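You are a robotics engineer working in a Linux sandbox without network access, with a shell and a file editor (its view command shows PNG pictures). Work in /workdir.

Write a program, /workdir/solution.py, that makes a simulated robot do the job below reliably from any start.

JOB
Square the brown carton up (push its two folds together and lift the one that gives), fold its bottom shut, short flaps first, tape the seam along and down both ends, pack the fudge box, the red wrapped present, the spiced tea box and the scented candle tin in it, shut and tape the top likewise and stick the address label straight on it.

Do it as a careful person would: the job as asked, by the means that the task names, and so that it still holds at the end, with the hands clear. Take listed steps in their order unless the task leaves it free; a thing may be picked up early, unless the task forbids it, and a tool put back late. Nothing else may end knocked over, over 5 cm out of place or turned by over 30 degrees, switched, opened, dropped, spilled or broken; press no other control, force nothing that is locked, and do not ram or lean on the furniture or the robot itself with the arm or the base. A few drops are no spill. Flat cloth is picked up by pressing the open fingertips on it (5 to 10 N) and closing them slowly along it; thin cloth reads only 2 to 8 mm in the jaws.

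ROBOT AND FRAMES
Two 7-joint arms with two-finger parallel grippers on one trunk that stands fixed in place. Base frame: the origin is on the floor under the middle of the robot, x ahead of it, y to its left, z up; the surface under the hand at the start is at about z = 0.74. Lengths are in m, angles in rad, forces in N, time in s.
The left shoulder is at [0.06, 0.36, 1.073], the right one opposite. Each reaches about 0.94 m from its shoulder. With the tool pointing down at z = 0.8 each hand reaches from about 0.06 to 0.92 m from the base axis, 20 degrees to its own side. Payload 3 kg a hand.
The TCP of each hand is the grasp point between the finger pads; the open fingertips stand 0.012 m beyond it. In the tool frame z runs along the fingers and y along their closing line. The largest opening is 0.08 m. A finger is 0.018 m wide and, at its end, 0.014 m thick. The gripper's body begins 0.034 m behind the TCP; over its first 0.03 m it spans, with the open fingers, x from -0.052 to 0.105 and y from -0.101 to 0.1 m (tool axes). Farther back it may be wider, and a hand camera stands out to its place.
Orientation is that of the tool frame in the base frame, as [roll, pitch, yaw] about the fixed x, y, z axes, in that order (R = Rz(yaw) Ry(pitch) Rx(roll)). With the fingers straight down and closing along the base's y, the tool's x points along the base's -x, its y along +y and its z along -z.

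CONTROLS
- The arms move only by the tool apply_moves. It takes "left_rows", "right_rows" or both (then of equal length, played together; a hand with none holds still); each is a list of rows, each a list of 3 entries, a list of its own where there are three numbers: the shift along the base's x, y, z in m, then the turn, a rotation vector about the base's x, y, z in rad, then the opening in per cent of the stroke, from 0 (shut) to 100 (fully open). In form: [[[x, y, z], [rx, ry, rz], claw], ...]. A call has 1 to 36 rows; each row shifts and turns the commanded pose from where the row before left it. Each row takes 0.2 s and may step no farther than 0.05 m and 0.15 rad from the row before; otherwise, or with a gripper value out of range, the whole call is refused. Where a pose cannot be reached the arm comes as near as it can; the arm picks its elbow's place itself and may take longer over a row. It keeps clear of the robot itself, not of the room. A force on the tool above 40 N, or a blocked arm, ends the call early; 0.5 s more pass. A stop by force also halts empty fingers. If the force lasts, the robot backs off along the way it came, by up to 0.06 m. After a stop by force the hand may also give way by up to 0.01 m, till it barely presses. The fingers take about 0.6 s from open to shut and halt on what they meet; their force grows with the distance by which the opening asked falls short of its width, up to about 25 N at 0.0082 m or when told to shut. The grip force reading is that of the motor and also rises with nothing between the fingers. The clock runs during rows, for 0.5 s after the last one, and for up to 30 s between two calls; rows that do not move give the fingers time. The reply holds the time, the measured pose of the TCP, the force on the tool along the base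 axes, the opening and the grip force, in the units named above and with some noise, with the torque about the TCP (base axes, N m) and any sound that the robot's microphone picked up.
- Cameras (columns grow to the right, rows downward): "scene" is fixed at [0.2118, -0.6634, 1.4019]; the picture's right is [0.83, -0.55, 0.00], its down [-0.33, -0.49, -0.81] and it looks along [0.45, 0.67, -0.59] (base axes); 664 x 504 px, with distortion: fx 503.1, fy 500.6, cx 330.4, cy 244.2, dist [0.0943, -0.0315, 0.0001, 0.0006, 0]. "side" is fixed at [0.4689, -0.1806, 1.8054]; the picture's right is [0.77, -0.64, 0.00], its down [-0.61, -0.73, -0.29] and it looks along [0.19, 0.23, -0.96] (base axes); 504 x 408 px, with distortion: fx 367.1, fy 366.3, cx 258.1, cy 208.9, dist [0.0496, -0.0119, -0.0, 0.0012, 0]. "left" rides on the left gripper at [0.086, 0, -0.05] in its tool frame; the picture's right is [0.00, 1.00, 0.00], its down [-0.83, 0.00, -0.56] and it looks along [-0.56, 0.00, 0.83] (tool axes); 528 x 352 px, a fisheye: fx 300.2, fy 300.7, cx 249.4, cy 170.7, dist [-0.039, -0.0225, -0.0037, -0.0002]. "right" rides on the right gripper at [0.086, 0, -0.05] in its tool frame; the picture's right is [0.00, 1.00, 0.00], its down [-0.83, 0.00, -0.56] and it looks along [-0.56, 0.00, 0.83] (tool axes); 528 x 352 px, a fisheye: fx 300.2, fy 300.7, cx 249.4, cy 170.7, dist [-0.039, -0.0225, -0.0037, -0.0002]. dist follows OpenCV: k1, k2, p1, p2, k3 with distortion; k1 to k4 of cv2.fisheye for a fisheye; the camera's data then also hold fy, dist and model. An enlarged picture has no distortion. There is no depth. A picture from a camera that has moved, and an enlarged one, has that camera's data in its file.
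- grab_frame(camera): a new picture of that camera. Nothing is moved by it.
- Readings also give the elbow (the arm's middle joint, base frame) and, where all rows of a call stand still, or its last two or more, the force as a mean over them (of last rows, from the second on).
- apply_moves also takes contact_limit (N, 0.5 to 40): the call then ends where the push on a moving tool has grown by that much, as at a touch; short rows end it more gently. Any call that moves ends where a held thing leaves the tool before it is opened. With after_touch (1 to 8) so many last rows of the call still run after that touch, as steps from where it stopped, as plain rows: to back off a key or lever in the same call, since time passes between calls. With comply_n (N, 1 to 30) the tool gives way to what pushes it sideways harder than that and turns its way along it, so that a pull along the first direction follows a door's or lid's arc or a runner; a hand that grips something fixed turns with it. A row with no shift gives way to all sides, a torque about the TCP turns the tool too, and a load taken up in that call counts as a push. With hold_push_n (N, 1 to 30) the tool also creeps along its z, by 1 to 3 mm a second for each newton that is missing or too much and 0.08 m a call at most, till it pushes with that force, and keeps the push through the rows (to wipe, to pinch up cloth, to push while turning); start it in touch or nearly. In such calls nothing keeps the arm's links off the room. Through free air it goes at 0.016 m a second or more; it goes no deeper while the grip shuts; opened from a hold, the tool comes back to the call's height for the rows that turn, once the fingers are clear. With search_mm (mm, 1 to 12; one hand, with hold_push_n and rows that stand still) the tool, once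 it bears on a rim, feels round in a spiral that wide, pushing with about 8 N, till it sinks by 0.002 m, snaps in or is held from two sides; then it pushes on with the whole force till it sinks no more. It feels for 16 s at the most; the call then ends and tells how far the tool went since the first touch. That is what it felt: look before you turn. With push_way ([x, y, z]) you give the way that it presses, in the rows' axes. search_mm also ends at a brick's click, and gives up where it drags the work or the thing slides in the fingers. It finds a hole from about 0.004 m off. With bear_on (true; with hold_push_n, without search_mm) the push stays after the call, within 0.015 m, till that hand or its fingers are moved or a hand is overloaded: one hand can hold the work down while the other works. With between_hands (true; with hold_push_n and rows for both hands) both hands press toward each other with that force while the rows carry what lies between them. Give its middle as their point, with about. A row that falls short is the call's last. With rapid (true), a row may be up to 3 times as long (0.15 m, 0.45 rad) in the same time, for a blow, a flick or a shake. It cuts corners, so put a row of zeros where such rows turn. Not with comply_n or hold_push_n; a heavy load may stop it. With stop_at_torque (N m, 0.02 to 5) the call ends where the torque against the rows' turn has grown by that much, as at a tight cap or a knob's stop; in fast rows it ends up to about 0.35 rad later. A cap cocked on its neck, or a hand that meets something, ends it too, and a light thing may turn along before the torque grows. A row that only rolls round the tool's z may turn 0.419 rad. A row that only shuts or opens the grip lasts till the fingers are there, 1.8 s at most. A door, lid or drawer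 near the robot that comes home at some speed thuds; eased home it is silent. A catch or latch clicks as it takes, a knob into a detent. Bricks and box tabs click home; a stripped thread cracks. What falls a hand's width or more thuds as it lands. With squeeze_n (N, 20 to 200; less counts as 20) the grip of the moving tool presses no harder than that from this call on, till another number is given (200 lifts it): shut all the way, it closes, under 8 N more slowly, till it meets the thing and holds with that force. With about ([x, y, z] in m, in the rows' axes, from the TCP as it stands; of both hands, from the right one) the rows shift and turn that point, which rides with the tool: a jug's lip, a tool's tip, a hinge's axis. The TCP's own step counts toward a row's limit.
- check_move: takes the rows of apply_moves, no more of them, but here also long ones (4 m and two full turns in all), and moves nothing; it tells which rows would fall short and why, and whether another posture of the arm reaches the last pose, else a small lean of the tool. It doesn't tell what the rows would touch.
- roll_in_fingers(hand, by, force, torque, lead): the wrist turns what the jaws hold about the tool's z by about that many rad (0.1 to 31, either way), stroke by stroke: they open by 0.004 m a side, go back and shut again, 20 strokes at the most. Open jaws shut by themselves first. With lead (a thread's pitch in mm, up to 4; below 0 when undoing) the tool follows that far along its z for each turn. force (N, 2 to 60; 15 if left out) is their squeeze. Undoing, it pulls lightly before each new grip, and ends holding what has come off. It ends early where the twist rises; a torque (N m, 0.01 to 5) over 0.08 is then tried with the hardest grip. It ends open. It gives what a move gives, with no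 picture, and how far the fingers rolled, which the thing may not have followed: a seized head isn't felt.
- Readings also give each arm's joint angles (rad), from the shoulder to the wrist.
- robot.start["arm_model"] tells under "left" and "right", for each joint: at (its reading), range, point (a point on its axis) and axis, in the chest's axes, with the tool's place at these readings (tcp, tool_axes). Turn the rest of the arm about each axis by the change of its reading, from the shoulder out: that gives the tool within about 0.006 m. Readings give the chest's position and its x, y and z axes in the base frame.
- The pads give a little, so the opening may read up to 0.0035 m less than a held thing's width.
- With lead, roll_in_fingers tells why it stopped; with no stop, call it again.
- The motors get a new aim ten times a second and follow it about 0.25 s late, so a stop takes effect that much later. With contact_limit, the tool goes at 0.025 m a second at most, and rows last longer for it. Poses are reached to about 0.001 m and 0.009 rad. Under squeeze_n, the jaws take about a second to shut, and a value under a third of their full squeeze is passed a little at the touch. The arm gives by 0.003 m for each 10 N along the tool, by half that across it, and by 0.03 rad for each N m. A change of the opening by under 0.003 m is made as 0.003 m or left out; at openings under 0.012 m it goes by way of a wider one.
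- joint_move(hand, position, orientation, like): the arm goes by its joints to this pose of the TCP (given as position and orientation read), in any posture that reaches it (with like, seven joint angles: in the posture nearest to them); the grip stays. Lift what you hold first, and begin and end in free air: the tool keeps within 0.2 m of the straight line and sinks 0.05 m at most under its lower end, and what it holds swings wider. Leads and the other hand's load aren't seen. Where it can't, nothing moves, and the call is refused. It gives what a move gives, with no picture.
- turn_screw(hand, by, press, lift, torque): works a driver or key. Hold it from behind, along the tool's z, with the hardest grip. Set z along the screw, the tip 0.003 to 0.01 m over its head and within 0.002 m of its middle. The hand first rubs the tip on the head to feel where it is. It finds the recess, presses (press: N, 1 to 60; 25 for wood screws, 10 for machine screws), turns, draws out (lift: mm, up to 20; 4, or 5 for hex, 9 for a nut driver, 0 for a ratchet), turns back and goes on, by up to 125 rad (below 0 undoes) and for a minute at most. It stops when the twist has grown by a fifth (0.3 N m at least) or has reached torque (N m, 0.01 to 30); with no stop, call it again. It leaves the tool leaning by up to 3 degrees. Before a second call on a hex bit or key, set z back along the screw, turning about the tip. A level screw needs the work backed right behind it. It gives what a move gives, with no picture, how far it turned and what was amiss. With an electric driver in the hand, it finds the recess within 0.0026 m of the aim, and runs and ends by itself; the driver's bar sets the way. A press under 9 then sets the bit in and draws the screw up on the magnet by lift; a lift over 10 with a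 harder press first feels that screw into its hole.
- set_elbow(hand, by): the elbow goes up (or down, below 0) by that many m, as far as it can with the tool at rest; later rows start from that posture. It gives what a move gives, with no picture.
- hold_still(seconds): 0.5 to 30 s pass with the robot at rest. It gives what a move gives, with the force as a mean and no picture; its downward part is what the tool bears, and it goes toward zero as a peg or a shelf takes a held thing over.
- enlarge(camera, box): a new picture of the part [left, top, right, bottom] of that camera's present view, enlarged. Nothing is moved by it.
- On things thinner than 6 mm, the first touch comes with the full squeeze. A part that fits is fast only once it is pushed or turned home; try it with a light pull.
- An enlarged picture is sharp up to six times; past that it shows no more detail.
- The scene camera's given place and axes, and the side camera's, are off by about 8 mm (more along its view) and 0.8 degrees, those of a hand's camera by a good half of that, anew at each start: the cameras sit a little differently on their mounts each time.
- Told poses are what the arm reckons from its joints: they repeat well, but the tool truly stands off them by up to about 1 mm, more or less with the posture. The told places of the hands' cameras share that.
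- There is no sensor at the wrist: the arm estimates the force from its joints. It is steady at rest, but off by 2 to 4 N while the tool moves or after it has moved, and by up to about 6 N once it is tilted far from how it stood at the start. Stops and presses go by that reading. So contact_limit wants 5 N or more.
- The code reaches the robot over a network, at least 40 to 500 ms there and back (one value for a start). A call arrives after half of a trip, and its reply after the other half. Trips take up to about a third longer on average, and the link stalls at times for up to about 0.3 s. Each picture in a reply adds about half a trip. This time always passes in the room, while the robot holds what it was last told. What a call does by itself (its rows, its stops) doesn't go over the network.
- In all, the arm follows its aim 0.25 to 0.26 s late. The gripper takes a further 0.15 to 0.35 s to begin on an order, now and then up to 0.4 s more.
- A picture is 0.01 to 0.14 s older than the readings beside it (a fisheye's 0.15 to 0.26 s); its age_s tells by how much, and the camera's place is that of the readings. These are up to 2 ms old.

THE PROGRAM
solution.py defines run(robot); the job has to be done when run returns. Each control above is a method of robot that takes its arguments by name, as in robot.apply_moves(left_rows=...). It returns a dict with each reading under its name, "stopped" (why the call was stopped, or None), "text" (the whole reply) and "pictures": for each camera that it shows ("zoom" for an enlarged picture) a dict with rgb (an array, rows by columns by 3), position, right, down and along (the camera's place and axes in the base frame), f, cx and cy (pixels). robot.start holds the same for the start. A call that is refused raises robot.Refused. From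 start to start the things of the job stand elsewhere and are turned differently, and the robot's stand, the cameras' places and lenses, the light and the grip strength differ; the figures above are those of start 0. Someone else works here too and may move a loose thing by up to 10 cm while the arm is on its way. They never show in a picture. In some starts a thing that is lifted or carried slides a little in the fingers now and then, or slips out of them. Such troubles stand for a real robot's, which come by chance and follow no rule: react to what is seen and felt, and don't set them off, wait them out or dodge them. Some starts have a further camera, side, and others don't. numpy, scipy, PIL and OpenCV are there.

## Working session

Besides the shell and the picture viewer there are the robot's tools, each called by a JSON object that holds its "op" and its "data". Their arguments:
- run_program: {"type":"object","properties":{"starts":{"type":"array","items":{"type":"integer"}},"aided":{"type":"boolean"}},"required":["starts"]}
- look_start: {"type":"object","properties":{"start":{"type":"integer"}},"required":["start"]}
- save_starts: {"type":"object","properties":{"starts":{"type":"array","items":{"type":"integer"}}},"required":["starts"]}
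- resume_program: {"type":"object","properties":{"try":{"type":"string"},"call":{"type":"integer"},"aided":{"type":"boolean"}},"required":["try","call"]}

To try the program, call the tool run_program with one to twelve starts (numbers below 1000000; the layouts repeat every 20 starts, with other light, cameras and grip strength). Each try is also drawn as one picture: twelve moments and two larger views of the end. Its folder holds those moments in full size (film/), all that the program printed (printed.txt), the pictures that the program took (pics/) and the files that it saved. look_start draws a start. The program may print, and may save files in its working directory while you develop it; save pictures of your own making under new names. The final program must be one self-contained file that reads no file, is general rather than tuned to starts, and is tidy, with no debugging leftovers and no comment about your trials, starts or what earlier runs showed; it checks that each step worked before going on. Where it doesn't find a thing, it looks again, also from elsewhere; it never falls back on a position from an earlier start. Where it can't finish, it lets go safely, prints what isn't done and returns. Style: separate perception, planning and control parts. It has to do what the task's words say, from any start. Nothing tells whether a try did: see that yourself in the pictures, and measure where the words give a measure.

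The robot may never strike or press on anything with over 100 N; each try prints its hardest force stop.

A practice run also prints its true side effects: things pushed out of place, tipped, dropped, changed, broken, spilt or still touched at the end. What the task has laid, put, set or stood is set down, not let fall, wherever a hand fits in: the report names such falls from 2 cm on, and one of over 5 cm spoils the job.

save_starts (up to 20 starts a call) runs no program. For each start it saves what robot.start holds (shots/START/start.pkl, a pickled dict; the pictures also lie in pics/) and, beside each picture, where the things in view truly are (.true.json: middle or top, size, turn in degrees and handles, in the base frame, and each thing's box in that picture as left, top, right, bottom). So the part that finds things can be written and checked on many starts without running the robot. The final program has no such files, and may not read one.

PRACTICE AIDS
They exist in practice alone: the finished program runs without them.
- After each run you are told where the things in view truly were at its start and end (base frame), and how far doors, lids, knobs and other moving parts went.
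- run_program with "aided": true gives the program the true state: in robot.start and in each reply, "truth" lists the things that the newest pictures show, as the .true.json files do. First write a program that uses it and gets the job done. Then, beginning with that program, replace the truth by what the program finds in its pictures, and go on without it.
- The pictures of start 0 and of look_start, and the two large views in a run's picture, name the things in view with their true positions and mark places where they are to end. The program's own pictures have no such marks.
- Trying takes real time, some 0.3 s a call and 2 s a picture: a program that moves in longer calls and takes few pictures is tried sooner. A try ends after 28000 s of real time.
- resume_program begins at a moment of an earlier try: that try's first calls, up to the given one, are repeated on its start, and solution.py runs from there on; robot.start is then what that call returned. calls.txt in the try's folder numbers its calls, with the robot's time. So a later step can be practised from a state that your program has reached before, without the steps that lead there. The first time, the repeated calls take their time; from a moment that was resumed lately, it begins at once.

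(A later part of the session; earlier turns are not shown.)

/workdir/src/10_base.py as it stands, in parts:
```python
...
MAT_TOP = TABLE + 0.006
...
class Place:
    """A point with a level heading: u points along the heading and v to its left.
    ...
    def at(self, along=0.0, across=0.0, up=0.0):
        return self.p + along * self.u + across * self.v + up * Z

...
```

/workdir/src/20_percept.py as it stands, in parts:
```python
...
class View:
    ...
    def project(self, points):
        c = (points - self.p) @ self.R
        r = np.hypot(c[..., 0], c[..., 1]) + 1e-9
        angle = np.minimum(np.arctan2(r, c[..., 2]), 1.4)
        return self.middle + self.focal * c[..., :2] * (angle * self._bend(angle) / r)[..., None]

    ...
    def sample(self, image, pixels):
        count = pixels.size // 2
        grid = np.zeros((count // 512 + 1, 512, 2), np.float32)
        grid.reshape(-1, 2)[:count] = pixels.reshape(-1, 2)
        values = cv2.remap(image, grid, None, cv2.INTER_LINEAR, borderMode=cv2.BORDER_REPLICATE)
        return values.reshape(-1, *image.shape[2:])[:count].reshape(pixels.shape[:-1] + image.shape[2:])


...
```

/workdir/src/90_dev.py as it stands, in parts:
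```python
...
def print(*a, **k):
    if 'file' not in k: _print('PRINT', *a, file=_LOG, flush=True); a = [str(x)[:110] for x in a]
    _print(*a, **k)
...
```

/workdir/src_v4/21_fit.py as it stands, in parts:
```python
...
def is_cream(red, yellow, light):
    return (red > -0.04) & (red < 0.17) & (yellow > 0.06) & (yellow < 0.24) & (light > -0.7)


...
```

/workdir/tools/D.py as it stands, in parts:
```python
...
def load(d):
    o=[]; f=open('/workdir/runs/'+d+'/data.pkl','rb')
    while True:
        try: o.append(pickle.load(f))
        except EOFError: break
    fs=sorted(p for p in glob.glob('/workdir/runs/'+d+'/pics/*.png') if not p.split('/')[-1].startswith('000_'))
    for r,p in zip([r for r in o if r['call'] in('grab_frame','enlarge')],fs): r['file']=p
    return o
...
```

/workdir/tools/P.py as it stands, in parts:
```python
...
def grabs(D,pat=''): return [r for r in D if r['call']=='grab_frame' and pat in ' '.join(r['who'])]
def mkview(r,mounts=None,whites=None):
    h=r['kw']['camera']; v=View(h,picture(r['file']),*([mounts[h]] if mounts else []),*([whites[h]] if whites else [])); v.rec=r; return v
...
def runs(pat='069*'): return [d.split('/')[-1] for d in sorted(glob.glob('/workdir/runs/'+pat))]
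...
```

View /tmp/m.png

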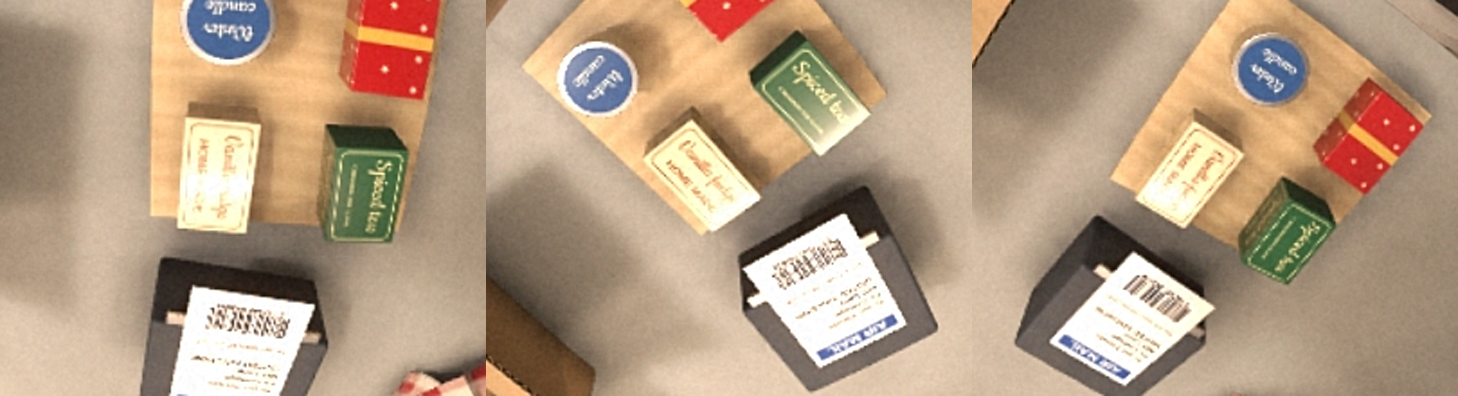

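```bash
cd /workdir; cat > /tmp/a.py <<'E'
import sys; sys.path.insert(0,'/workdir/tools'); from P import *
for d in runs('078*')+runs('070*')+['082_start60']:
    D=load(d); G=[r for r in grabs(D) if r['kw']['camera']=='left' and any('carry_in' in w or 'pack:' in w for w in r['who']) and any('find:' in w for w in r['who'])]
    if not G or not G[0].get('whites'): continue
    r=G[0]; v=mkview(r,r['mounts'],r['whites']); t=r['known']['fudge box']; P=Place(np.array(t['centre'])+0.015*Z,t['yaw'])
    pts=np.array([P.at(a,b) for a in np.linspace(-0.033,0.033,12) for b in np.linspace(-0.018,0.018,8)]); px=v.project(pts); c=v.sample(v.colour,px); rgb=v.sample(v.rgb,px)
    m=r['known']['plywood mat']; q=v.sample(v.colour,v.project(np.array([[*m['centre'][:2],MAT_TOP]])+np.array([[a,b,0] for a in(-.01,0,.01) for b in(-.008,0,.008)])))
    print(d[2:3]+d[-2:],'top',np.median(c,0),'y10/90',np.percentile(c[:,1],[10,90]),'rgb',np.median(rgb,0).astype(int),'cream %.2f'%is_cream(*c.T).mean(),'mat',np.median(q,0),'%.1f'%is_cream(*q.T).mean())
E
python3 /tmp/a.py
```

```text
853 top [0.03 0.1  0.12] y10/90 [0.03 0.13] rgb [223 195 153] cream 0.75 mat [ 0.12  0.21 -0.15] 1.0
858 top [-0.04  0.1   0.29] y10/90 [-0.04  0.13] rgb [254 243 192] cream 0.50 mat [0.13 0.21 0.02] 1.0
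859 top [0.05 0.1  0.25] y10/90 [0.02 0.13] rgb [236 204 163] cream 0.81 mat [0.13 0.21 0.01] 1.0
860 top [-0.05  0.09  0.18] y10/90 [-0.05  0.14] rgb [252 237 189] cream 0.45 mat [ 0.13  0.21 -0.06] 1.0
861 top [-0.01  0.1   0.29] y10/90 [-0.01  0.13] rgb [253 234 186] cream 0.66 mat [0.13 0.2  0.01] 1.0
862 top [0.05 0.11 0.26] y10/90 [0.05 0.14] rgb [242 211 169] cream 0.85 mat [ 0.13  0.22 -0.05] 1.0
864 top [0.06 0.11 0.21] y10/90 [0.05 0.14] rgb [206 173 132] cream 0.83 mat [ 0.13  0.21 -0.07] 1.0
865 top [-0.    0.11  0.23] y10/90 [0.   0.14] rgb [253 230 181] cream 0.62 mat [ 0.13  0.21 -0.04] 1.0
038 top [0.05 0.11 0.18] y10/90 [0.04 0.13] rgb [215 196 162] cream 0.84 mat [ 0.13  0.21 -0.09] 1.0
039 top [0.04 0.11 0.29] y10/90 [0.02 0.13] rgb [228 189 146] cream 0.78 mat [0.13 0.21 0.01] 1.0
041 top [0.03 0.1  0.26] y10/90 [0.02 0.13] rgb [223 206 167] cream 0.83 mat [ 0.12  0.21 -0.01] 1.0
042 top [0.03 0.11 0.32] y10/90 [0.02 0.13] rgb [248 219 171] cream 0.77 mat [0.13 0.21 0.05] 1.0
043 top [-0.06  0.1   0.27] y10/90 [0.01 0.13] rgb [255 227 172] cream 0.40 mat [ 0.13  0.21 -0.05] 1.0
044 top [0.02 0.08 0.19] y10/90 [-0.01  0.12] rgb [231 211 171] cream 0.72 mat [ 0.13  0.21 -0.09] 1.0
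045 top [0.03 0.1  0.31] y10/90 [0.01 0.13] rgb [249 217 171] cream 0.79 mat [0.13 0.21 0.03] 1.0
260 top [-0.09  0.06  0.21] y10/90 [-0.09  0.12] rgb [254 249 203] cream 0.20 mat [ 0.13  0.21 -0.03] 1.0
```

```bash
cd /workdir && ls && cat tools/f.sh tools/b.sh && cat tools/reg.py && cat tools/P.py && wc -l src/*
```

```text
__pycache__
dev
old
pics
runs
shots
solution.py
src
src_v1
src_v2
src_v3
src_v4
start0
tools
view
#!/bin/bash
# final build
cd /workdir; cat src/[1-6]*.py > solution.py; python3 -m py_compile solution.py
#!/bin/bash
# b.sh [extra files] : dev build with logging
cd /workdir; cat src/[1-6]*.py src/90_dev.py "$@" > solution.py; python3 -m py_compile solution.py
# reg.py gain pattern... : offline regression of find() on logged single views, with an extra exposure gain
import os; os.environ['OMP_NUM_THREADS']='1'; os.environ['OPENBLAS_NUM_THREADS']='1'
import sys; sys.path.insert(0,'/workdir/tools'); from P import *
from multiprocessing import Pool
cv2.setNumThreads(1); gain=float(sys.argv[1])
def gv(r,m,w=np.zeros(3)):
    p=picture(r['file']); p['rgb']=np.uint8(np.clip(p['rgb']*gain,0,255)); return View(r['kw']['camera'],p,m,w)
def one(d):
    D=load(d); G=grabs(D); out=[]
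    if len(G)<14 or not G[-1].get('whites') or 'survey' not in str(G[0]['who']): return out
    M=G[-1]['mounts']; W={h:table_white([gv(r,M[h]) for r in G[:12] if r['kw']['camera']==h]) for h in HANDS}
    names=[l.split(' ',2)[2].strip() for l in open('/workdir/runs/%s/log.txt'%d) if l.startswith('=====')]
    L=open('/workdir/runs/%s/log.txt'%d).read().split('\n'); n=0; step={}
    cur=''
    for l in L:
        if l.startswith('====='): cur=l
        elif l[:1].isdigit(): step[int(l.split()[0])]=cur
    for r in G[12:]:
        w=[x.split(':')[0] for x in r['who']]; h=r['kw']['camera']
        if 'hover_over' not in w or 'search' in w: continue
        s=step.get(r['n']-1) or step.get(r['n']-2,''); T=[i for i in ITEMS if i.name in s] or [LABEL if 'peel_label' in w else GUN]; T=T[0]
        name=getattr(T,'name',T); t=r['known'].get({GUN:'red tape gun'}.get(name,name))
        if not t or t['tilt']>10: continue
        P=Place(np.array(t['centre'])+getattr(T,'height',0)/2*Z,t['yaw']+90*(T==LABEL)); P=Place(P.p,wrap(P.yaw,180) if T!=GUN else P.yaw)
        v=gv(r,M[h],W[h]); S=[]
        global locate
        l0=locate
        def locate(*a,**k): s=l0(*a,**k); S.append(s); return s
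        kw={} if 'find' in w else dict(reach=0.008,swing=6,least=0.55)
        p=Eyes.find([v],[T],Place(P.p+[0.001,0.001,0],P.yaw+1),**kw); locate=l0
        out.append((name,'find' in w,d,r['n'],S[0].edges,S[0].colour,np.linalg.norm((p.p-P.p)[:2])*1000 if p else None))
    return out
R=sum(Pool(8).map(one,sum([runs(p) for p in sys.argv[2:]],[])),[])
for name in sorted({r[0] for r in R}):
    for f in (True,False):
        X_=[r for r in R if r[0]==name and r[1]==f]; ok=[r for r in X_ if r[6] is not None and r[6]<4]
        print(name[:12],'find' if f else 'hover',len(ok),'/',len(X_),'min e%.2f c%.2f max err %.1f'%(min(r[4] for r in ok),min(r[5] for r in ok),max(r[6] for r in ok)),[(r[2][1:3]+r[2][-2:],r[3],'e%.2f c%.2f'%r[4:6],r[6] and round(r[6])) for r in X_ if r not in ok][:5])
import sys, time; sys.path.insert(0,'/workdir/tools'); from D import *
import os
exec(''.join(open('/workdir/src/'+f).read() for f in sorted(f for f in os.listdir('/workdir/src') if f[0] in '123')))
np.set_printoptions(precision=2,suppress=True,linewidth=200)
def grabs(D,pat=''): return [r for r in D if r['call']=='grab_frame' and pat in ' '.join(r['who'])]
def mkview(r,mounts=None,whites=None):
    h=r['kw']['camera']; v=View(h,picture(r['file']),*([mounts[h]] if mounts else []),*([whites[h]] if whites else [])); v.rec=r; return v
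def setup(d):
    D=load(d); G=grabs(D); f='/workdir/runs/%s/mounts.pkl'%d
    if not os.path.exists(f): pickle.dump(find_mounts([mkview(r) for r in G[:12]]),open(f,'wb'))
    m=pickle.load(open(f,'rb')); w={h:table_white([mkview(r,m) for r in G[:10] if r['kw']['camera']==h]) for h in HANDS}
    return D,G,(lambda r: mkview(r,m,w))
def runs(pat='069*'): return [d.split('/')[-1] for d in sorted(glob.glob('/workdir/runs/'+pat))]
def true_flat(K):
    t=K['brown carton']; return Place([*(np.array(t['centre']) + 0.075 * heading(t['yaw']))[:2], TABLE], t['yaw'] + 90)
def draw(v,model,pose,scale=2,col=(0,255,0),im=None):
    if im is None: im=cv2.resize(v.rgb[:,:,::-1],None,fx=scale,fy=scale,interpolation=cv2.INTER_CUBIC)
    sh=placed(model.shape(*pose[4:]),np.array(pose,float)); p=edge_points(sh,12)[0]; px=v.project(p[~hidden(v,sh,p)])
    for q in px: cv2.circle(im,tuple(np.round(((q+0.5)*scale-0.5)*8).astype(int).tolist()),7,col,-1,cv2.LINE_AA,3)
    return im
def sheet(ims,cols,out='/tmp/m.png'):
    ims=list(ims); ims+=[np.zeros_like(ims[0])]*(-len(ims)%cols); cv2.imwrite(out,np.vstack([np.hstack(ims[i:i+cols]) for i in range(0,len(ims),cols)]))
def true_carton(recs):
    F={}; [F.update(r['fresh']) for r in recs]
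    if 'brown carton' not in F: return None
    t=F['brown carton']; c=np.array(t['centre']); sg=1 if c[2]>0.83 else -1; yaw=t['yaw']
    w=[(180-t['now'] if 'back' in n else t['now']) for n,t in F.items() if n.endswith('wall') and 'now' in t]; w=w[0] if w else 90
    m=c+HALF_SHORT*heading(yaw+sg*w)
    if 'brown carton back wall' in F: m=(c+F['brown carton back wall']['centre'])/2
    if 'brown carton left wall' in F and 'brown carton right wall' in F:
        d=np.array(F['brown carton right wall']['centre'])-F['brown carton left wall']['centre']; yaw=np.degrees(np.arctan2(d[1],d[0]))
    C=Carton([*m[:2],RIM_ON_FLAPS if sg>0 else RIM_ON_BOTTOM],wrap(yaw,180,20),sg*(w-90)); C.flaps={}
    for n,t in F.items():
        if n.endswith(('bottom flap' if sg>0 else 'top flap')):
            l=C.local(t['pivot']); C.flaps[('far' if l[0]>0 else 'near') if abs(l[0])>abs(l[1]) else ('left' if l[1]>0 else 'right')]=t['now']
    return C
FL=('near','far','left','right')
def carton_sets(G):
    i=0
    while i<len(G):
        w=[x.split(':')[0] for x in G[i]['who']]
        if 'find_carton' in w and i+1<len(G): yield G[i:i+2]; i+=2
        elif 'shut_and_tape' in w and 'take_gun' not in w and G[i]['kw']['camera']=='right' and 'find_carton' in str(G[i-1]['who']): yield G[i:i+1]; i+=1
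        else: i+=1
  160 src/10_base.py
  119 src/20_percept.py
  253 src/21_fit.py
  106 src/22_eyes.py
  310 src/30_plan.py
  189 src/40_control.py
  510 src/50_job.py
   15 src/60_run.py
   80 src/90_dev.py
 1742 total
```

```bash
cd /workdir && cat src/10_base.py src/20_percept.py src/21_fit.py
```

```text
"""Sets up a flat carton, tapes its bottom, packs it, tapes its top and labels it.

Parts: geometry and dimensions, perception (pictures to poses), planning (poses to
hand paths), control (paths to robot calls) and the job, which checks every step.
Lengths are in metres and angles in degrees unless they are named otherwise.
"""
import re
from collections import namedtuple

import cv2
import numpy as np
from scipy import ndimage
from scipy.optimize import least_squares
from scipy.spatial.transform import Rotation

# ======================================================================== geometry

X, Y, Z = np.eye(3)
HANDS = ('left', 'right')
SIDE = {'left': 1, 'right': -1}

Pose = namedtuple('Pose', 'p R grip', defaults=(None, None, None))


def unit(v):
    v = np.asarray(v, float)
    return v / np.linalg.norm(v)


def sin(deg):
    return np.sin(np.radians(deg))


def cos(deg):
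    return np.cos(np.radians(deg))


def heading(deg):
    return np.array([cos(deg), sin(deg), 0.0])


def wrap(angle, period=360, about=0):
    return (angle - about + period / 2) % period - period / 2 + about


def rot(axis, deg):
    return Rotation.from_rotvec(unit(axis) * np.radians(deg)).as_matrix()


def rotvec(R):
    return Rotation.from_matrix(R).as_rotvec()


def tool_axes(fingers, camera_side):
    """The tool frame with its z along `fingers` and its x towards `camera_side`."""
    z = unit(fingers)
    x = unit(camera_side - np.dot(camera_side, z) * z)
    return np.column_stack([x, np.cross(z, x), z])


def shifted(pose, by):
    return pose._replace(p=pose.p + by)


DOWN = tool_axes(-Z, -X)

# ====================================================================== dimensions

TABLE = 0.74
TABLE_MIDDLE, TABLE_REACH = np.array([0.71, 0, TABLE]), (0.28, 0.6)
SHOULDER = {hand: np.array([0.06, 0.36 * SIDE[hand], 1.073]) for hand in HANDS}
ARM_REACH, HAND_LENGTH = 0.785, 0.207      # from the shoulder to the wrist at most, and on to the TCP
TIP = 0.012                                # fingertips beyond the TCP
STROKE = 0.08
CAMERA_AT = np.array([0.086, 0, -0.05])    # hand camera in the tool frame

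HALF_LONG, HALF_SHORT = 0.1118, 0.0768     # carton middle to the middle of its walls
WALL, FLAP, BOARD = 0.101, 0.075, 0.0035
SHORT_DROP = 0.004                         # the short flaps hinge lower than the long ones
RIM_ON_FLAPS = TABLE + FLAP + WALL + 0.0005
RIM_ON_BOTTOM = TABLE + WALL + 0.0015

UPRIGHT, SPREAD, CREASED, SHUT = 0, -63, 63, 90    # the angles at which flaps rest
FLAPS = ('near', 'far', 'left', 'right')
FLAT_SIZE = (0.251, 0.372)

FLAT, GUN, LABEL = 'flat carton', 'tape gun', 'address label'
UPTURNED_GUN = 'upturned tape gun'

GUN_HEIGHT = 0.769                         # mid-plane of the lying tape gun
GUN_GRIP = np.array([-0.041, -0.017, 0])   # in the gun's frame
GUN_ROLLER = np.array([0.141, -0.050, 0])
GUN_HUB = np.array([0.0367, 0.010, 0.024])
HANDLE_WIDTH = 0.022
TAPE_WIDTH = 0.048

LABEL_SIZE = (0.114, 0.076)
LABEL_HEIGHT = 0.815
MAT_TOP = TABLE + 0.006

Item = namedtuple('Item', 'name length width height round')
FUDGE = Item('fudge box', 0.075, 0.044, 0.030, False)
PRESENT = Item('red wrapped present', 0.070, 0.046, 0.034, False)
TEA = Item('spiced tea box', 0.066, 0.046, 0.038, False)
CANDLE = Item('scented candle tin', 0.052, 0.052, 0.037, True)
ITEMS = (FUDGE, PRESENT, TEA, CANDLE)


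def lies_of(thing):
    """The ways in which a thing can lie."""
    if thing == GUN:
        return [GUN, UPTURNED_GUN]
    if isinstance(thing, Item) and not thing.round:
        _, length, width, height, _ = thing
        return [thing, thing._replace(width=height, height=width), thing._replace(length=width, width=height, height=length)]
    return [thing]


class Place:
    """A point with a level heading: u points along the heading and v to its left.

    `lie` tells how the thing at that place lies."""

    def __init__(self, p, yaw, lie=None):
        self.p, self.yaw, self.lie = np.asarray(p, float), float(yaw), lie
        self.u, self.v = heading(yaw), heading(yaw + 90)

    def at(self, along=0.0, across=0.0, up=0.0):
        return self.p + along * self.u + across * self.v + up * Z

    def local(self, point):
        d = np.asarray(point) - self.p
        return np.stack([d @ self.u, d @ self.v, d @ Z], -1)


class Carton(Place):
    """A standing carton: p is the middle of its upper rim and u runs along the seam.

    The upper flaps are 'near', 'far' (short) and 'left', 'right' (long). A flap's angle
    is 0 upright, 90 shut and below 0 when it is spread outwards."""

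    def __init__(self, p, yaw, shear=0.0, flaps=None):
        super().__init__(p, yaw)
        self.shear, self.flaps = shear, dict(flaps or dict.fromkeys(FLAPS, UPRIGHT))

    def hinge(self, flap):
        """The middle of a flap's hinge and the level direction into the carton."""
        side, ahead = HALF_SHORT * heading(self.yaw + 90 + self.shear), heading(self.yaw + self.shear)
        return {'left': (self.p + side, -self.v),
                'right': (self.p - side, self.v),
                'near': (self.at(-HALF_LONG, 0, -SHORT_DROP), ahead),
                'far': (self.at(HALF_LONG, 0, -SHORT_DROP), -ahead)}[flap]

    def is_shut(self):
        return min(self.flaps.values()) > 80

    def squared(self, share=1.0):
        """The same carton with that share of its shear taken out."""
        return Carton(self.p, self.yaw + 0.3 * share * self.shear, (1 - share) * self.shear, self.flaps)

# ====================================================================== perception

CLEAR_ROWS = 256    # below this row a hand camera sees its own fingers
CLEAR_EDGE = 0.04   # change of log colour per pixel


class View:
    """A picture of a hand camera. `mount` is how that camera sits off its told place."""

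    def __init__(self, hand, picture, mount=np.zeros(6), white=np.zeros(3)):
        self.hand, self.picture, self.rgb = hand, picture, np.asarray(picture['rgb'], np.uint8)
        self.told_R = Rotation.from_matrix(np.column_stack([picture[k] for k in ('right', 'down', 'along')])).as_matrix()
        self.told_p = np.array(picture['position'], float)
        self.p, self.R = self.placed(mount)
        self.focal = np.array([picture['f'], picture['fy']])
        self.middle = np.array([picture['cx'], picture['cy']])
        self.log = np.log(cv2.GaussianBlur(self.rgb.astype(np.float32), (0, 0), 0.8) + 12) - np.float32(white)
        self.colour = self.log @ np.float32([[1, 0, 0], [-1, 1, 1], [0, -1, 0]])    # red-green, green-blue, light
        gx, gy = (cv2.Sobel(self.colour, -1, *order) * np.float32([1.5, 1.5, 1]) / 8 for order in ((1, 0), (0, 1)))
        # an edge's squared contrast, as a vector at twice the angle of its normal
        self.edges = np.dstack([(gx * gx - gy * gy).sum(-1), (2 * gx * gy).sum(-1)])
        clipped = self.edges / (np.linalg.norm(self.edges, axis=-1, keepdims=True) + CLEAR_EDGE ** 2)
        self.wide_edges = cv2.GaussianBlur(clipped, (0, 0), 1.8)

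    def placed(self, mount):
        return self.told_p + self.told_R @ mount[:3], self.told_R @ Rotation.from_rotvec(mount[3:]).as_matrix()

    def _bend(self, angle):
        k, square = self.picture['dist'], angle * angle
        return 1 + square * (k[0] + square * (k[1] + square * (k[2] + square * k[3])))

    def project(self, points):
        c = (points - self.p) @ self.R
        r = np.hypot(c[..., 0], c[..., 1]) + 1e-9
        angle = np.minimum(np.arctan2(r, c[..., 2]), 1.4)
        return self.middle + self.focal * c[..., :2] * (angle * self._bend(angle) / r)[..., None]

    def sights(self, pixels):
        """Unit rays in the camera's own axes."""
        flat = (pixels - self.middle) / self.focal
        angle = r = np.linalg.norm(flat, axis=-1, keepdims=True) + 1e-9
        for _ in range(8):
            angle = r / self._bend(angle)
        return np.concatenate([flat * np.sin(angle) / r, np.cos(angle)], -1)

    def shows(self, pixels, rows=CLEAR_ROWS):
        x, y = pixels[..., 0], pixels[..., 1]
        return (x > 3) & (x < self.rgb.shape[1] - 4) & (y > 3) & (y < rows) & (np.hypot(x - 255, y - 171) < 285)

    def trace(self, points, directions):
        """Where points on edges appear, and the edges' normals there."""
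        pixels = self.project(points)
        along = self.project(points + 0.001 * directions) - pixels
        return pixels, along[..., ::-1] * [1, -1] / (np.linalg.norm(along, axis=-1, keepdims=True) + 1e-9)

    def sample(self, image, pixels):
        count = pixels.size // 2
        grid = np.zeros((count // 512 + 1, 512, 2), np.float32)
        grid.reshape(-1, 2)[:count] = pixels.reshape(-1, 2)
        values = cv2.remap(image, grid, None, cv2.INTER_LINEAR, borderMode=cv2.BORDER_REPLICATE)
        return values.reshape(-1, *image.shape[2:])[:count].reshape(pixels.shape[:-1] + image.shape[2:])


def keypoints(view):
    grey = cv2.createCLAHE(2.0, (4, 4)).apply(cv2.cvtColor(view.rgb, cv2.COLOR_RGB2GRAY))
    points, looks = cv2.SIFT_create(1500, contrastThreshold=0.02, enable_precise_upscale=True).detectAndCompute(grey, None)
    pixels = np.array([point.pt for point in points])
    keep = view.shows(pixels) & (np.array([point.size for point in points]) < 12)
    return view.sights(pixels[keep]), np.sqrt(looks[keep] / looks[keep].sum(1, keepdims=True))


def ray_miss(place_a, sights_a, place_b, sights_b):
    """By what angle the rays of two cameras miss each other."""
    base = unit(place_b[0] - place_a[0])
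    a, b = sights_a @ place_a[1].T, sights_b @ place_b[1].T
    across_a, across_b = np.cross(base, a), np.cross(base, b)
    return np.sum(across_a * b, -1) / np.sqrt(np.sum(across_a ** 2, -1) + np.sum(across_b ** 2, -1))


def find_mounts(views):
    """The cameras' offsets that make the rays to the same details meet in all pairs of views."""
    details, pairs = [keypoints(view) for view in views], []
    for j, (sights_j, looks_j) in enumerate(details):
        for i, (sights_i, looks_i) in enumerate(details[:j]):
            if np.linalg.norm(views[i].p - views[j].p) < 0.04:
                continue
            likeness = looks_i @ looks_j.T
            order = np.argsort(-likeness, axis=1)[:, :2]
            apart = np.sqrt(np.maximum(2 - 2 * np.take_along_axis(likeness, order, 1), 0))
            good = (apart[:, 0] < 0.75 * apart[:, 1]) & (likeness.argmax(0)[order[:, 0]] == np.arange(len(order)))
            a, b = sights_i[good], sights_j[order[good, 0]]
            close = np.abs(ray_miss((views[i].p, views[i].R), a, (views[j].p, views[j].R), b)) < 0.05
            pairs.append((i, a[close], j, b[close]))
    spread = np.tile([0.004] * 3 + [0.005] * 3, 2)

    def mounts(x):
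        return dict(zip(HANDS, (x * spread).reshape(2, 6)))

    def misfit(x, noise):
        places = [view.placed(mounts(x)[view.hand]) for view in views]
        miss = np.concatenate([ray_miss(places[i], a, places[j], b) for i, a, j, b in pairs]) / noise
        return np.concatenate([np.sign(miss) * np.sqrt(np.log1p(miss ** 2)), x])

    x = np.zeros(12)
    for noise in (0.01, 0.004, 0.0015):
        x = least_squares(misfit, x, args=(noise,), max_nfev=20).x
    return mounts(x)


def table_white(views):
    """The log colour of the grey table top, which serves as these views' white."""
    table = np.stack(np.meshgrid(np.arange(0.46, 0.87, 0.01), np.arange(-0.5, 0.5, 0.01), [TABLE]), -1).reshape(-1, 3)
    colours = []
    for view in views:
        pixels = view.project(table)
        colours.append(view.sample(view.log, pixels[view.shows(pixels)]))
    colours = np.concatenate(colours)
    tint, light = colours[:, 0] - colours[:, 2], colours[:, 1]
    return np.median(colours[(tint < np.median(tint)) & (light > np.percentile(light, 25))], axis=0)


# A thing's shape in its own frame: edges (start, end) and faces (corner and two sides).
Shape = namedtuple('Shape', 'edges faces')
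# A pose is (x, y, z, yaw, *joints); `shape` takes the joints and `coloured` is the thing's colour test.
Model = namedtuple('Model', 'shape coloured')
Sighting = namedtuple('Sighting', 'pose edges colour')


def merit(sighting):
    return sighting.edges * min(sighting.colour, 0.6)


def convincing(sighting, least=0.69):
    return sighting.edges > least and sighting.colour > 0.55


def placed(shape, pose):
    R = rot(Z, pose[3])
    faces = np.asarray(shape.faces, float) @ R.T
    faces[:, 0] += pose[:3]
    return Shape(np.asarray(shape.edges, float) @ R.T + pose[:3], faces)


def edge_points(shape, count):
    """Points along the edges, the edges' directions and the length that each point stands for."""
    start, span = shape.edges[:, 0], shape.edges[:, 1] - shape.edges[:, 0]
    length = np.linalg.norm(span, axis=-1)
    points = start[:, None] + ((np.arange(count) + 0.5) / count)[:, None] * span[:, None]
    return points.reshape(-1, 3), np.repeat(span / length[:, None], count, 0), np.repeat(length / count, count)


def colour_share(views, model, faces, shifts=np.zeros((1, 3))):
    """For each shift, the share of the faces that shows the thing's colour."""
    spots = (np.array([(1, a, b) for a in (0.2, 0.5, 0.8) for b in (0.2, 0.5, 0.8)]) @ faces).reshape(-1, 3)
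    coloured = shown = 0
    for view in views:
        pixels = view.project(spots + shifts[:, None])
        inside = view.shows(pixels)
        coloured += np.sum(inside & model.coloured(*view.sample(view.colour, pixels).transpose(2, 0, 1)), -1)
        shown += inside.sum(-1)
    return coloured / np.maximum(shown, 0.8 * len(spots))


def hidden(view, shape, points):
    corner, a, b = shape.faces.transpose(1, 0, 2)
    normal = np.cross(a, b)
    rays = points - view.p
    share = np.sum((corner - view.p) * normal, -1) / (rays @ normal.T + 1e-12)
    hit = view.p + share[..., None] * rays[:, None] - corner
    s, t = (np.sum(hit * side, -1) / np.sum(normal ** 2, -1) for side in (np.cross(b, normal), np.cross(normal, a)))
    before = (1 - share) * np.linalg.norm(rays, axis=-1, keepdims=True) > 0.003
    return np.any(before & (s > 0) & (s < 1) & (t > 0) & (t < 1), axis=1)


def along_normal(field, normals):
    x, y = normals[..., 0], normals[..., 1]
    return field[..., 0] * (x * x - y * y) + field[..., 1] * 2 * x * y


def rough_scores(views, model, pose, shifts=np.zeros((1, 3))):
    """How well colours and blurred edges bear out the pose, for each of its shifts."""
    shape = placed(model.shape(*pose[4:]), pose)
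    scores = colour_share(views, model, shape.faces[:1], shifts)
    likely = scores > max(0.3, 0.6 * scores.max())
    if not likely.any():
        return 0 * scores
    points, directions, lengths = edge_points(shape, max(2, 60 // len(shape.edges)))
    found = shown = 0
    for view in views:
        free = ~hidden(view, shape, points)
        pixels, normals = view.trace(points[free] + shifts[likely, None], directions[free])
        weights = view.shows(pixels) * lengths[free] / lengths[free].sum()
        found += np.sum(weights * np.maximum(along_normal(view.sample(view.wide_edges, pixels), normals), 0), -1)
        shown += weights.sum(-1)
    scores[likely] = found / (shown + 0.3) * np.minimum(colour_share(views, model, shape.faces, shifts[likely]), 0.7)
    return scores * likely


def edge_offsets(view, pixels, normals, reach):
    """How far off along its normal each point finds an edge, and how strong a one."""
    steps = np.arange(-3 * reach - 1, 3 * reach + 1.01, 0.5)
    field = view.sample(view.edges, pixels[:, None] + steps[:, None] * normals[:, None])
    contrast = np.maximum(2 * along_normal(field, normals[:, None]) - np.linalg.norm(field, axis=-1), 0)
    peaks = contrast == ndimage.maximum_filter1d(contrast, 3)
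    weights = peaks * contrast / (contrast + CLEAR_EDGE ** 2) * np.exp(-0.5 * (steps / reach) ** 2)
    strength = weights.sum(1)
    return weights @ steps / (strength + 1e-9), strength


def refine(views, model, start, spread):
    """Pulls the model's edges onto those of the pictures; `spread` is how unsure `start` is."""
    pose, free = start.copy(), np.flatnonzero(spread)
    for reach in (4, 4, 3, 3, 2, 2, 2, 1.5, 1.5, 1.2, 1.2, 1.2):
        shape = placed(model.shape(*pose[4:]), pose)
        points, directions, lengths = edge_points(shape, 10)
        nudged = np.array([edge_points(placed(model.shape(*p[4:]), p), 10)[0] for p in pose + 0.01 * np.diag(spread)[free]])
        rows, sides, found, shown = [np.eye(len(free))], [(start - pose)[free] / spread[free]], 0, 0
        for view in views:
            pixels, normals = view.trace(points, directions)
            unhidden = ~hidden(view, shape, points)
            seen = view.shows(pixels) & unhidden
            if seen.any():
                offsets, strength = edge_offsets(view, pixels[seen], normals[seen], reach)
                slopes = np.sum((view.project(nudged[:, seen]) - pixels[seen]) * normals[seen], -1).T / 0.01
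                weights = np.sqrt(strength / (strength + 0.15) * lengths[seen] / lengths.mean()) / (1 + reach)
                rows.append(slopes * weights[:, None])
                sides.append(offsets * weights)
                shares = lengths[seen] / lengths[unhidden].sum()
                found, shown = found + (strength > 0.2) @ shares, shown + shares.sum()
        pose[free] += spread[free] * np.linalg.lstsq(np.vstack(rows), np.concatenate(sides), rcond=None)[0]
    return Sighting(pose, found / max(shown, 0.85), colour_share(views, model, shape.faces)[0])


def locate(views, model, guess, spread, reach, swing):
    """The best fit within `reach` (in x and y) and `swing` of the guess."""
    guess, spread = np.array(guess, float), np.array(spread, float)
    shape = model.shape(*guess[4:])
    size = np.linalg.norm(np.array(shape.edges)[..., :2], axis=-1).max()
    step = max(0.018 * min(view.p[2] - guess[2] + 0.02 for view in views), size / 24)
    xs, ys, yaws = (np.arange(-(half // by), half // by + 1) * by
                    for half, by in zip((*np.broadcast_to(reach, 2), swing), (step, step, np.degrees(step / size))))
    shifts = np.stack(np.meshgrid(xs, ys, [0.0]), -1).reshape(-1, 3)
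    # only places near the thing's colour are tried
    middle = np.array([1, 0.5, 0.5]) @ shape.faces[0]
    speck = np.array([level_face(guess[:3] + middle[2] * Z, 0.02, 0.02)])
    coloured = colour_share(views, model, speck, shifts).reshape(len(ys), len(xs)) > 0.3
    near = ndimage.maximum_filter(coloured, 2 * int(np.hypot(*middle[:2]) / step) + 3).ravel()
    sightings = [Sighting(guess, 0, 0)]
    if not near.any():
        return sightings[0]
    poses = guess + np.outer(yaws, np.arange(len(guess)) == 3)
    scores = np.zeros((len(poses), len(shifts)))
    scores[:, near] = [rough_scores(views, model, pose, shifts[near]) for pose in poses]
    tops = ndimage.maximum_filter(scores.reshape(len(yaws), len(ys), len(xs)), 3).reshape(scores.shape)
    for i, j in sorted(np.argwhere((scores == tops) & (scores > 0)), key=lambda peak: -scores[tuple(peak)])[:6]:
        pose = poses[i].copy()
        pose[:3] += shifts[j]
        sightings.append(refine(views, model, pose, spread))
    return max(sightings, key=merit)


def rescan(views, model, sighting, spread, joints, values):
    """Tries each of these joints at all values, in case it is not where it was expected."""
    for k in joints:
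        tries = [np.where(np.arange(len(spread)) == k, value, sighting.pose) for value in values]
        best = max(tries, key=lambda pose: rough_scores(views, model, pose)[0])
        if abs(best[k] - sighting.pose[k]) > 6:
            sighting = max(sighting, refine(views, model, best, np.array(spread)), key=merit)
    return sighting


# -------------------------------------------------------------- shapes and colours

def outline(corner, a, b):
    ring = [corner, corner + a, corner + a + b, corner + b]
    return list(zip(ring, ring[1:] + ring[:1]))


def level_face(middle, length, width):
    return np.array(middle) - length / 2 * X - width / 2 * Y, length * X, width * Y


def circle(middle, radius):
    ring = [np.array(middle) + 1.011 * radius * heading(a) for a in range(0, 360, 20)]
    return list(zip(ring, ring[1:] + ring[:1]))


def sheet_shape(length, width):
    face = level_face((0, 0, 0), length, width)
    return Shape(outline(*face), [face])


def box_shape(length, width, height, shear=0):
    """A box that hangs from the middle of its top."""
    a, b = length * X, width * heading(90 + shear)
    top = (-(a + b) / 2, a, b)
    sides = [(start, end - start, -height * Z) for start, end in outline(*top)]
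    return Shape([edge for side in sides for edge in outline(*side)[:3]], [top] + sides)


def tin_shape(width):
    return Shape(circle((0, 0, 0), width / 2) + circle((0, 0, -0.001), width / 2 - 0.004),
                 [level_face((0, 0, 0), 0.9 * width, 0.9 * width)])


def label_shape():
    """The label's outline, its blue bar and the paper between bar and barcode."""
    paper, bar = level_face((0, 0, 0), *np.add(LABEL_SIZE, 0.002)), level_face((0.0465, 0, 0), 0.014, 0.07)
    return Shape(outline(*paper) + outline(*bar)[1::2], [level_face((0.005, 0, 0), 0.08, 0.08)])


def gun_shape():
    """The upper face of the handle, and the rims of the roll and of its hub."""
    handle = level_face((-0.0865, -0.0175, 0.0105), 0.131, HANDLE_WIDTH)
    return Shape(outline(*handle) + circle(GUN_HUB, 0.0539) + circle(GUN_HUB, 0.0373),
                 [level_face(GUN_HUB, 0.06, 0.06), handle])


def upturned_gun_shape():
    """The handle, the steel plate and what shows of the roll beside it; the handle's end rests on the table."""
    handle, hub = level_face((-0.096, 0.0175, 0.0105), 0.112, HANDLE_WIDTH), GUN_HUB * [1, -1, 1]
    plate = np.array([(0.020, 0.034, 0.028), (-0.038, 0.028, 0.028), (-0.038, -0.027, 0.028), (0.073, -0.027, 0.028),
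                      (0.087, -0.014, 0.028)])
    rims = [edge for radius in (0.0539, 0.0373) for edge in circle(hub, radius) if max(edge[0][1], edge[1][1]) < -0.026]
    R = rot(Y, -4)
    return Shape(np.array(outline(*handle) + list(zip(plate, plate[1:])) + rims) @ R.T,
                 np.array([handle, level_face(hub - 0.026 * Y, 0.05, 0.016)]) @ R.T)


def carton_shape(height, shear, *angles):
    """The walls, which reach `height` below the rim, and the upper flaps."""
    carton, across = Carton((0, 0, 0), 0, shear), HALF_SHORT * heading(90 + shear)
    edges, faces = [], []
    for name, span, angle in zip(FLAPS, (-across, across, -HALF_LONG * X, HALF_LONG * X), angles):
        hinge, inward = carton.hinge(name)
        wall = (hinge * [1, 1, 0] - span, 2 * span, -height * Z)
        span = span - 0.004 * unit(span)
        flap = (hinge - span, 2 * span, FLAP * (sin(angle) * inward + cos(angle) * Z))
        edges += outline(*wall)[1:3] + outline(*flap)
        faces += [flap, wall]
    return Shape(edges, faces)


def taped_shape(height, shear, tape_offset):
    box = box_shape(2 * HALF_LONG + 0.002, 2 * HALF_SHORT + 0.002, height, shear)
    tape = level_face((0, tape_offset, 0.001), 2 * HALF_LONG, TAPE_WIDTH)
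    return box._replace(edges=box.edges + outline(*tape)[::2])


def is_card(red, yellow, light):
    return (red > 0.12) & (red < 0.48) & (yellow > 0.17) & (yellow < 0.9)


def is_red(red, yellow, light):
    return (red > 0.2) & (red > 2 * yellow)


def is_green(red, yellow, light):
    return (red < -0.08) & (yellow > 0.04)


def is_blue(red, yellow, light):
    return (red < 0.02) & (yellow < -0.1)


def is_cream(red, yellow, light):
    """In bright light the red channel clips, which shifts the tint."""
    return (red > np.where(light > 0.05, -0.25, -0.04)) & (red < 0.17) & (yellow > 0.045 + 0.4 * red) & (yellow < 0.24) & (light > -0.7)


def is_white(red, yellow, light):
    return (abs(red + 0.12) < 0.2) & (abs(yellow + 0.08) < 0.16) & (light > 0.1)
```

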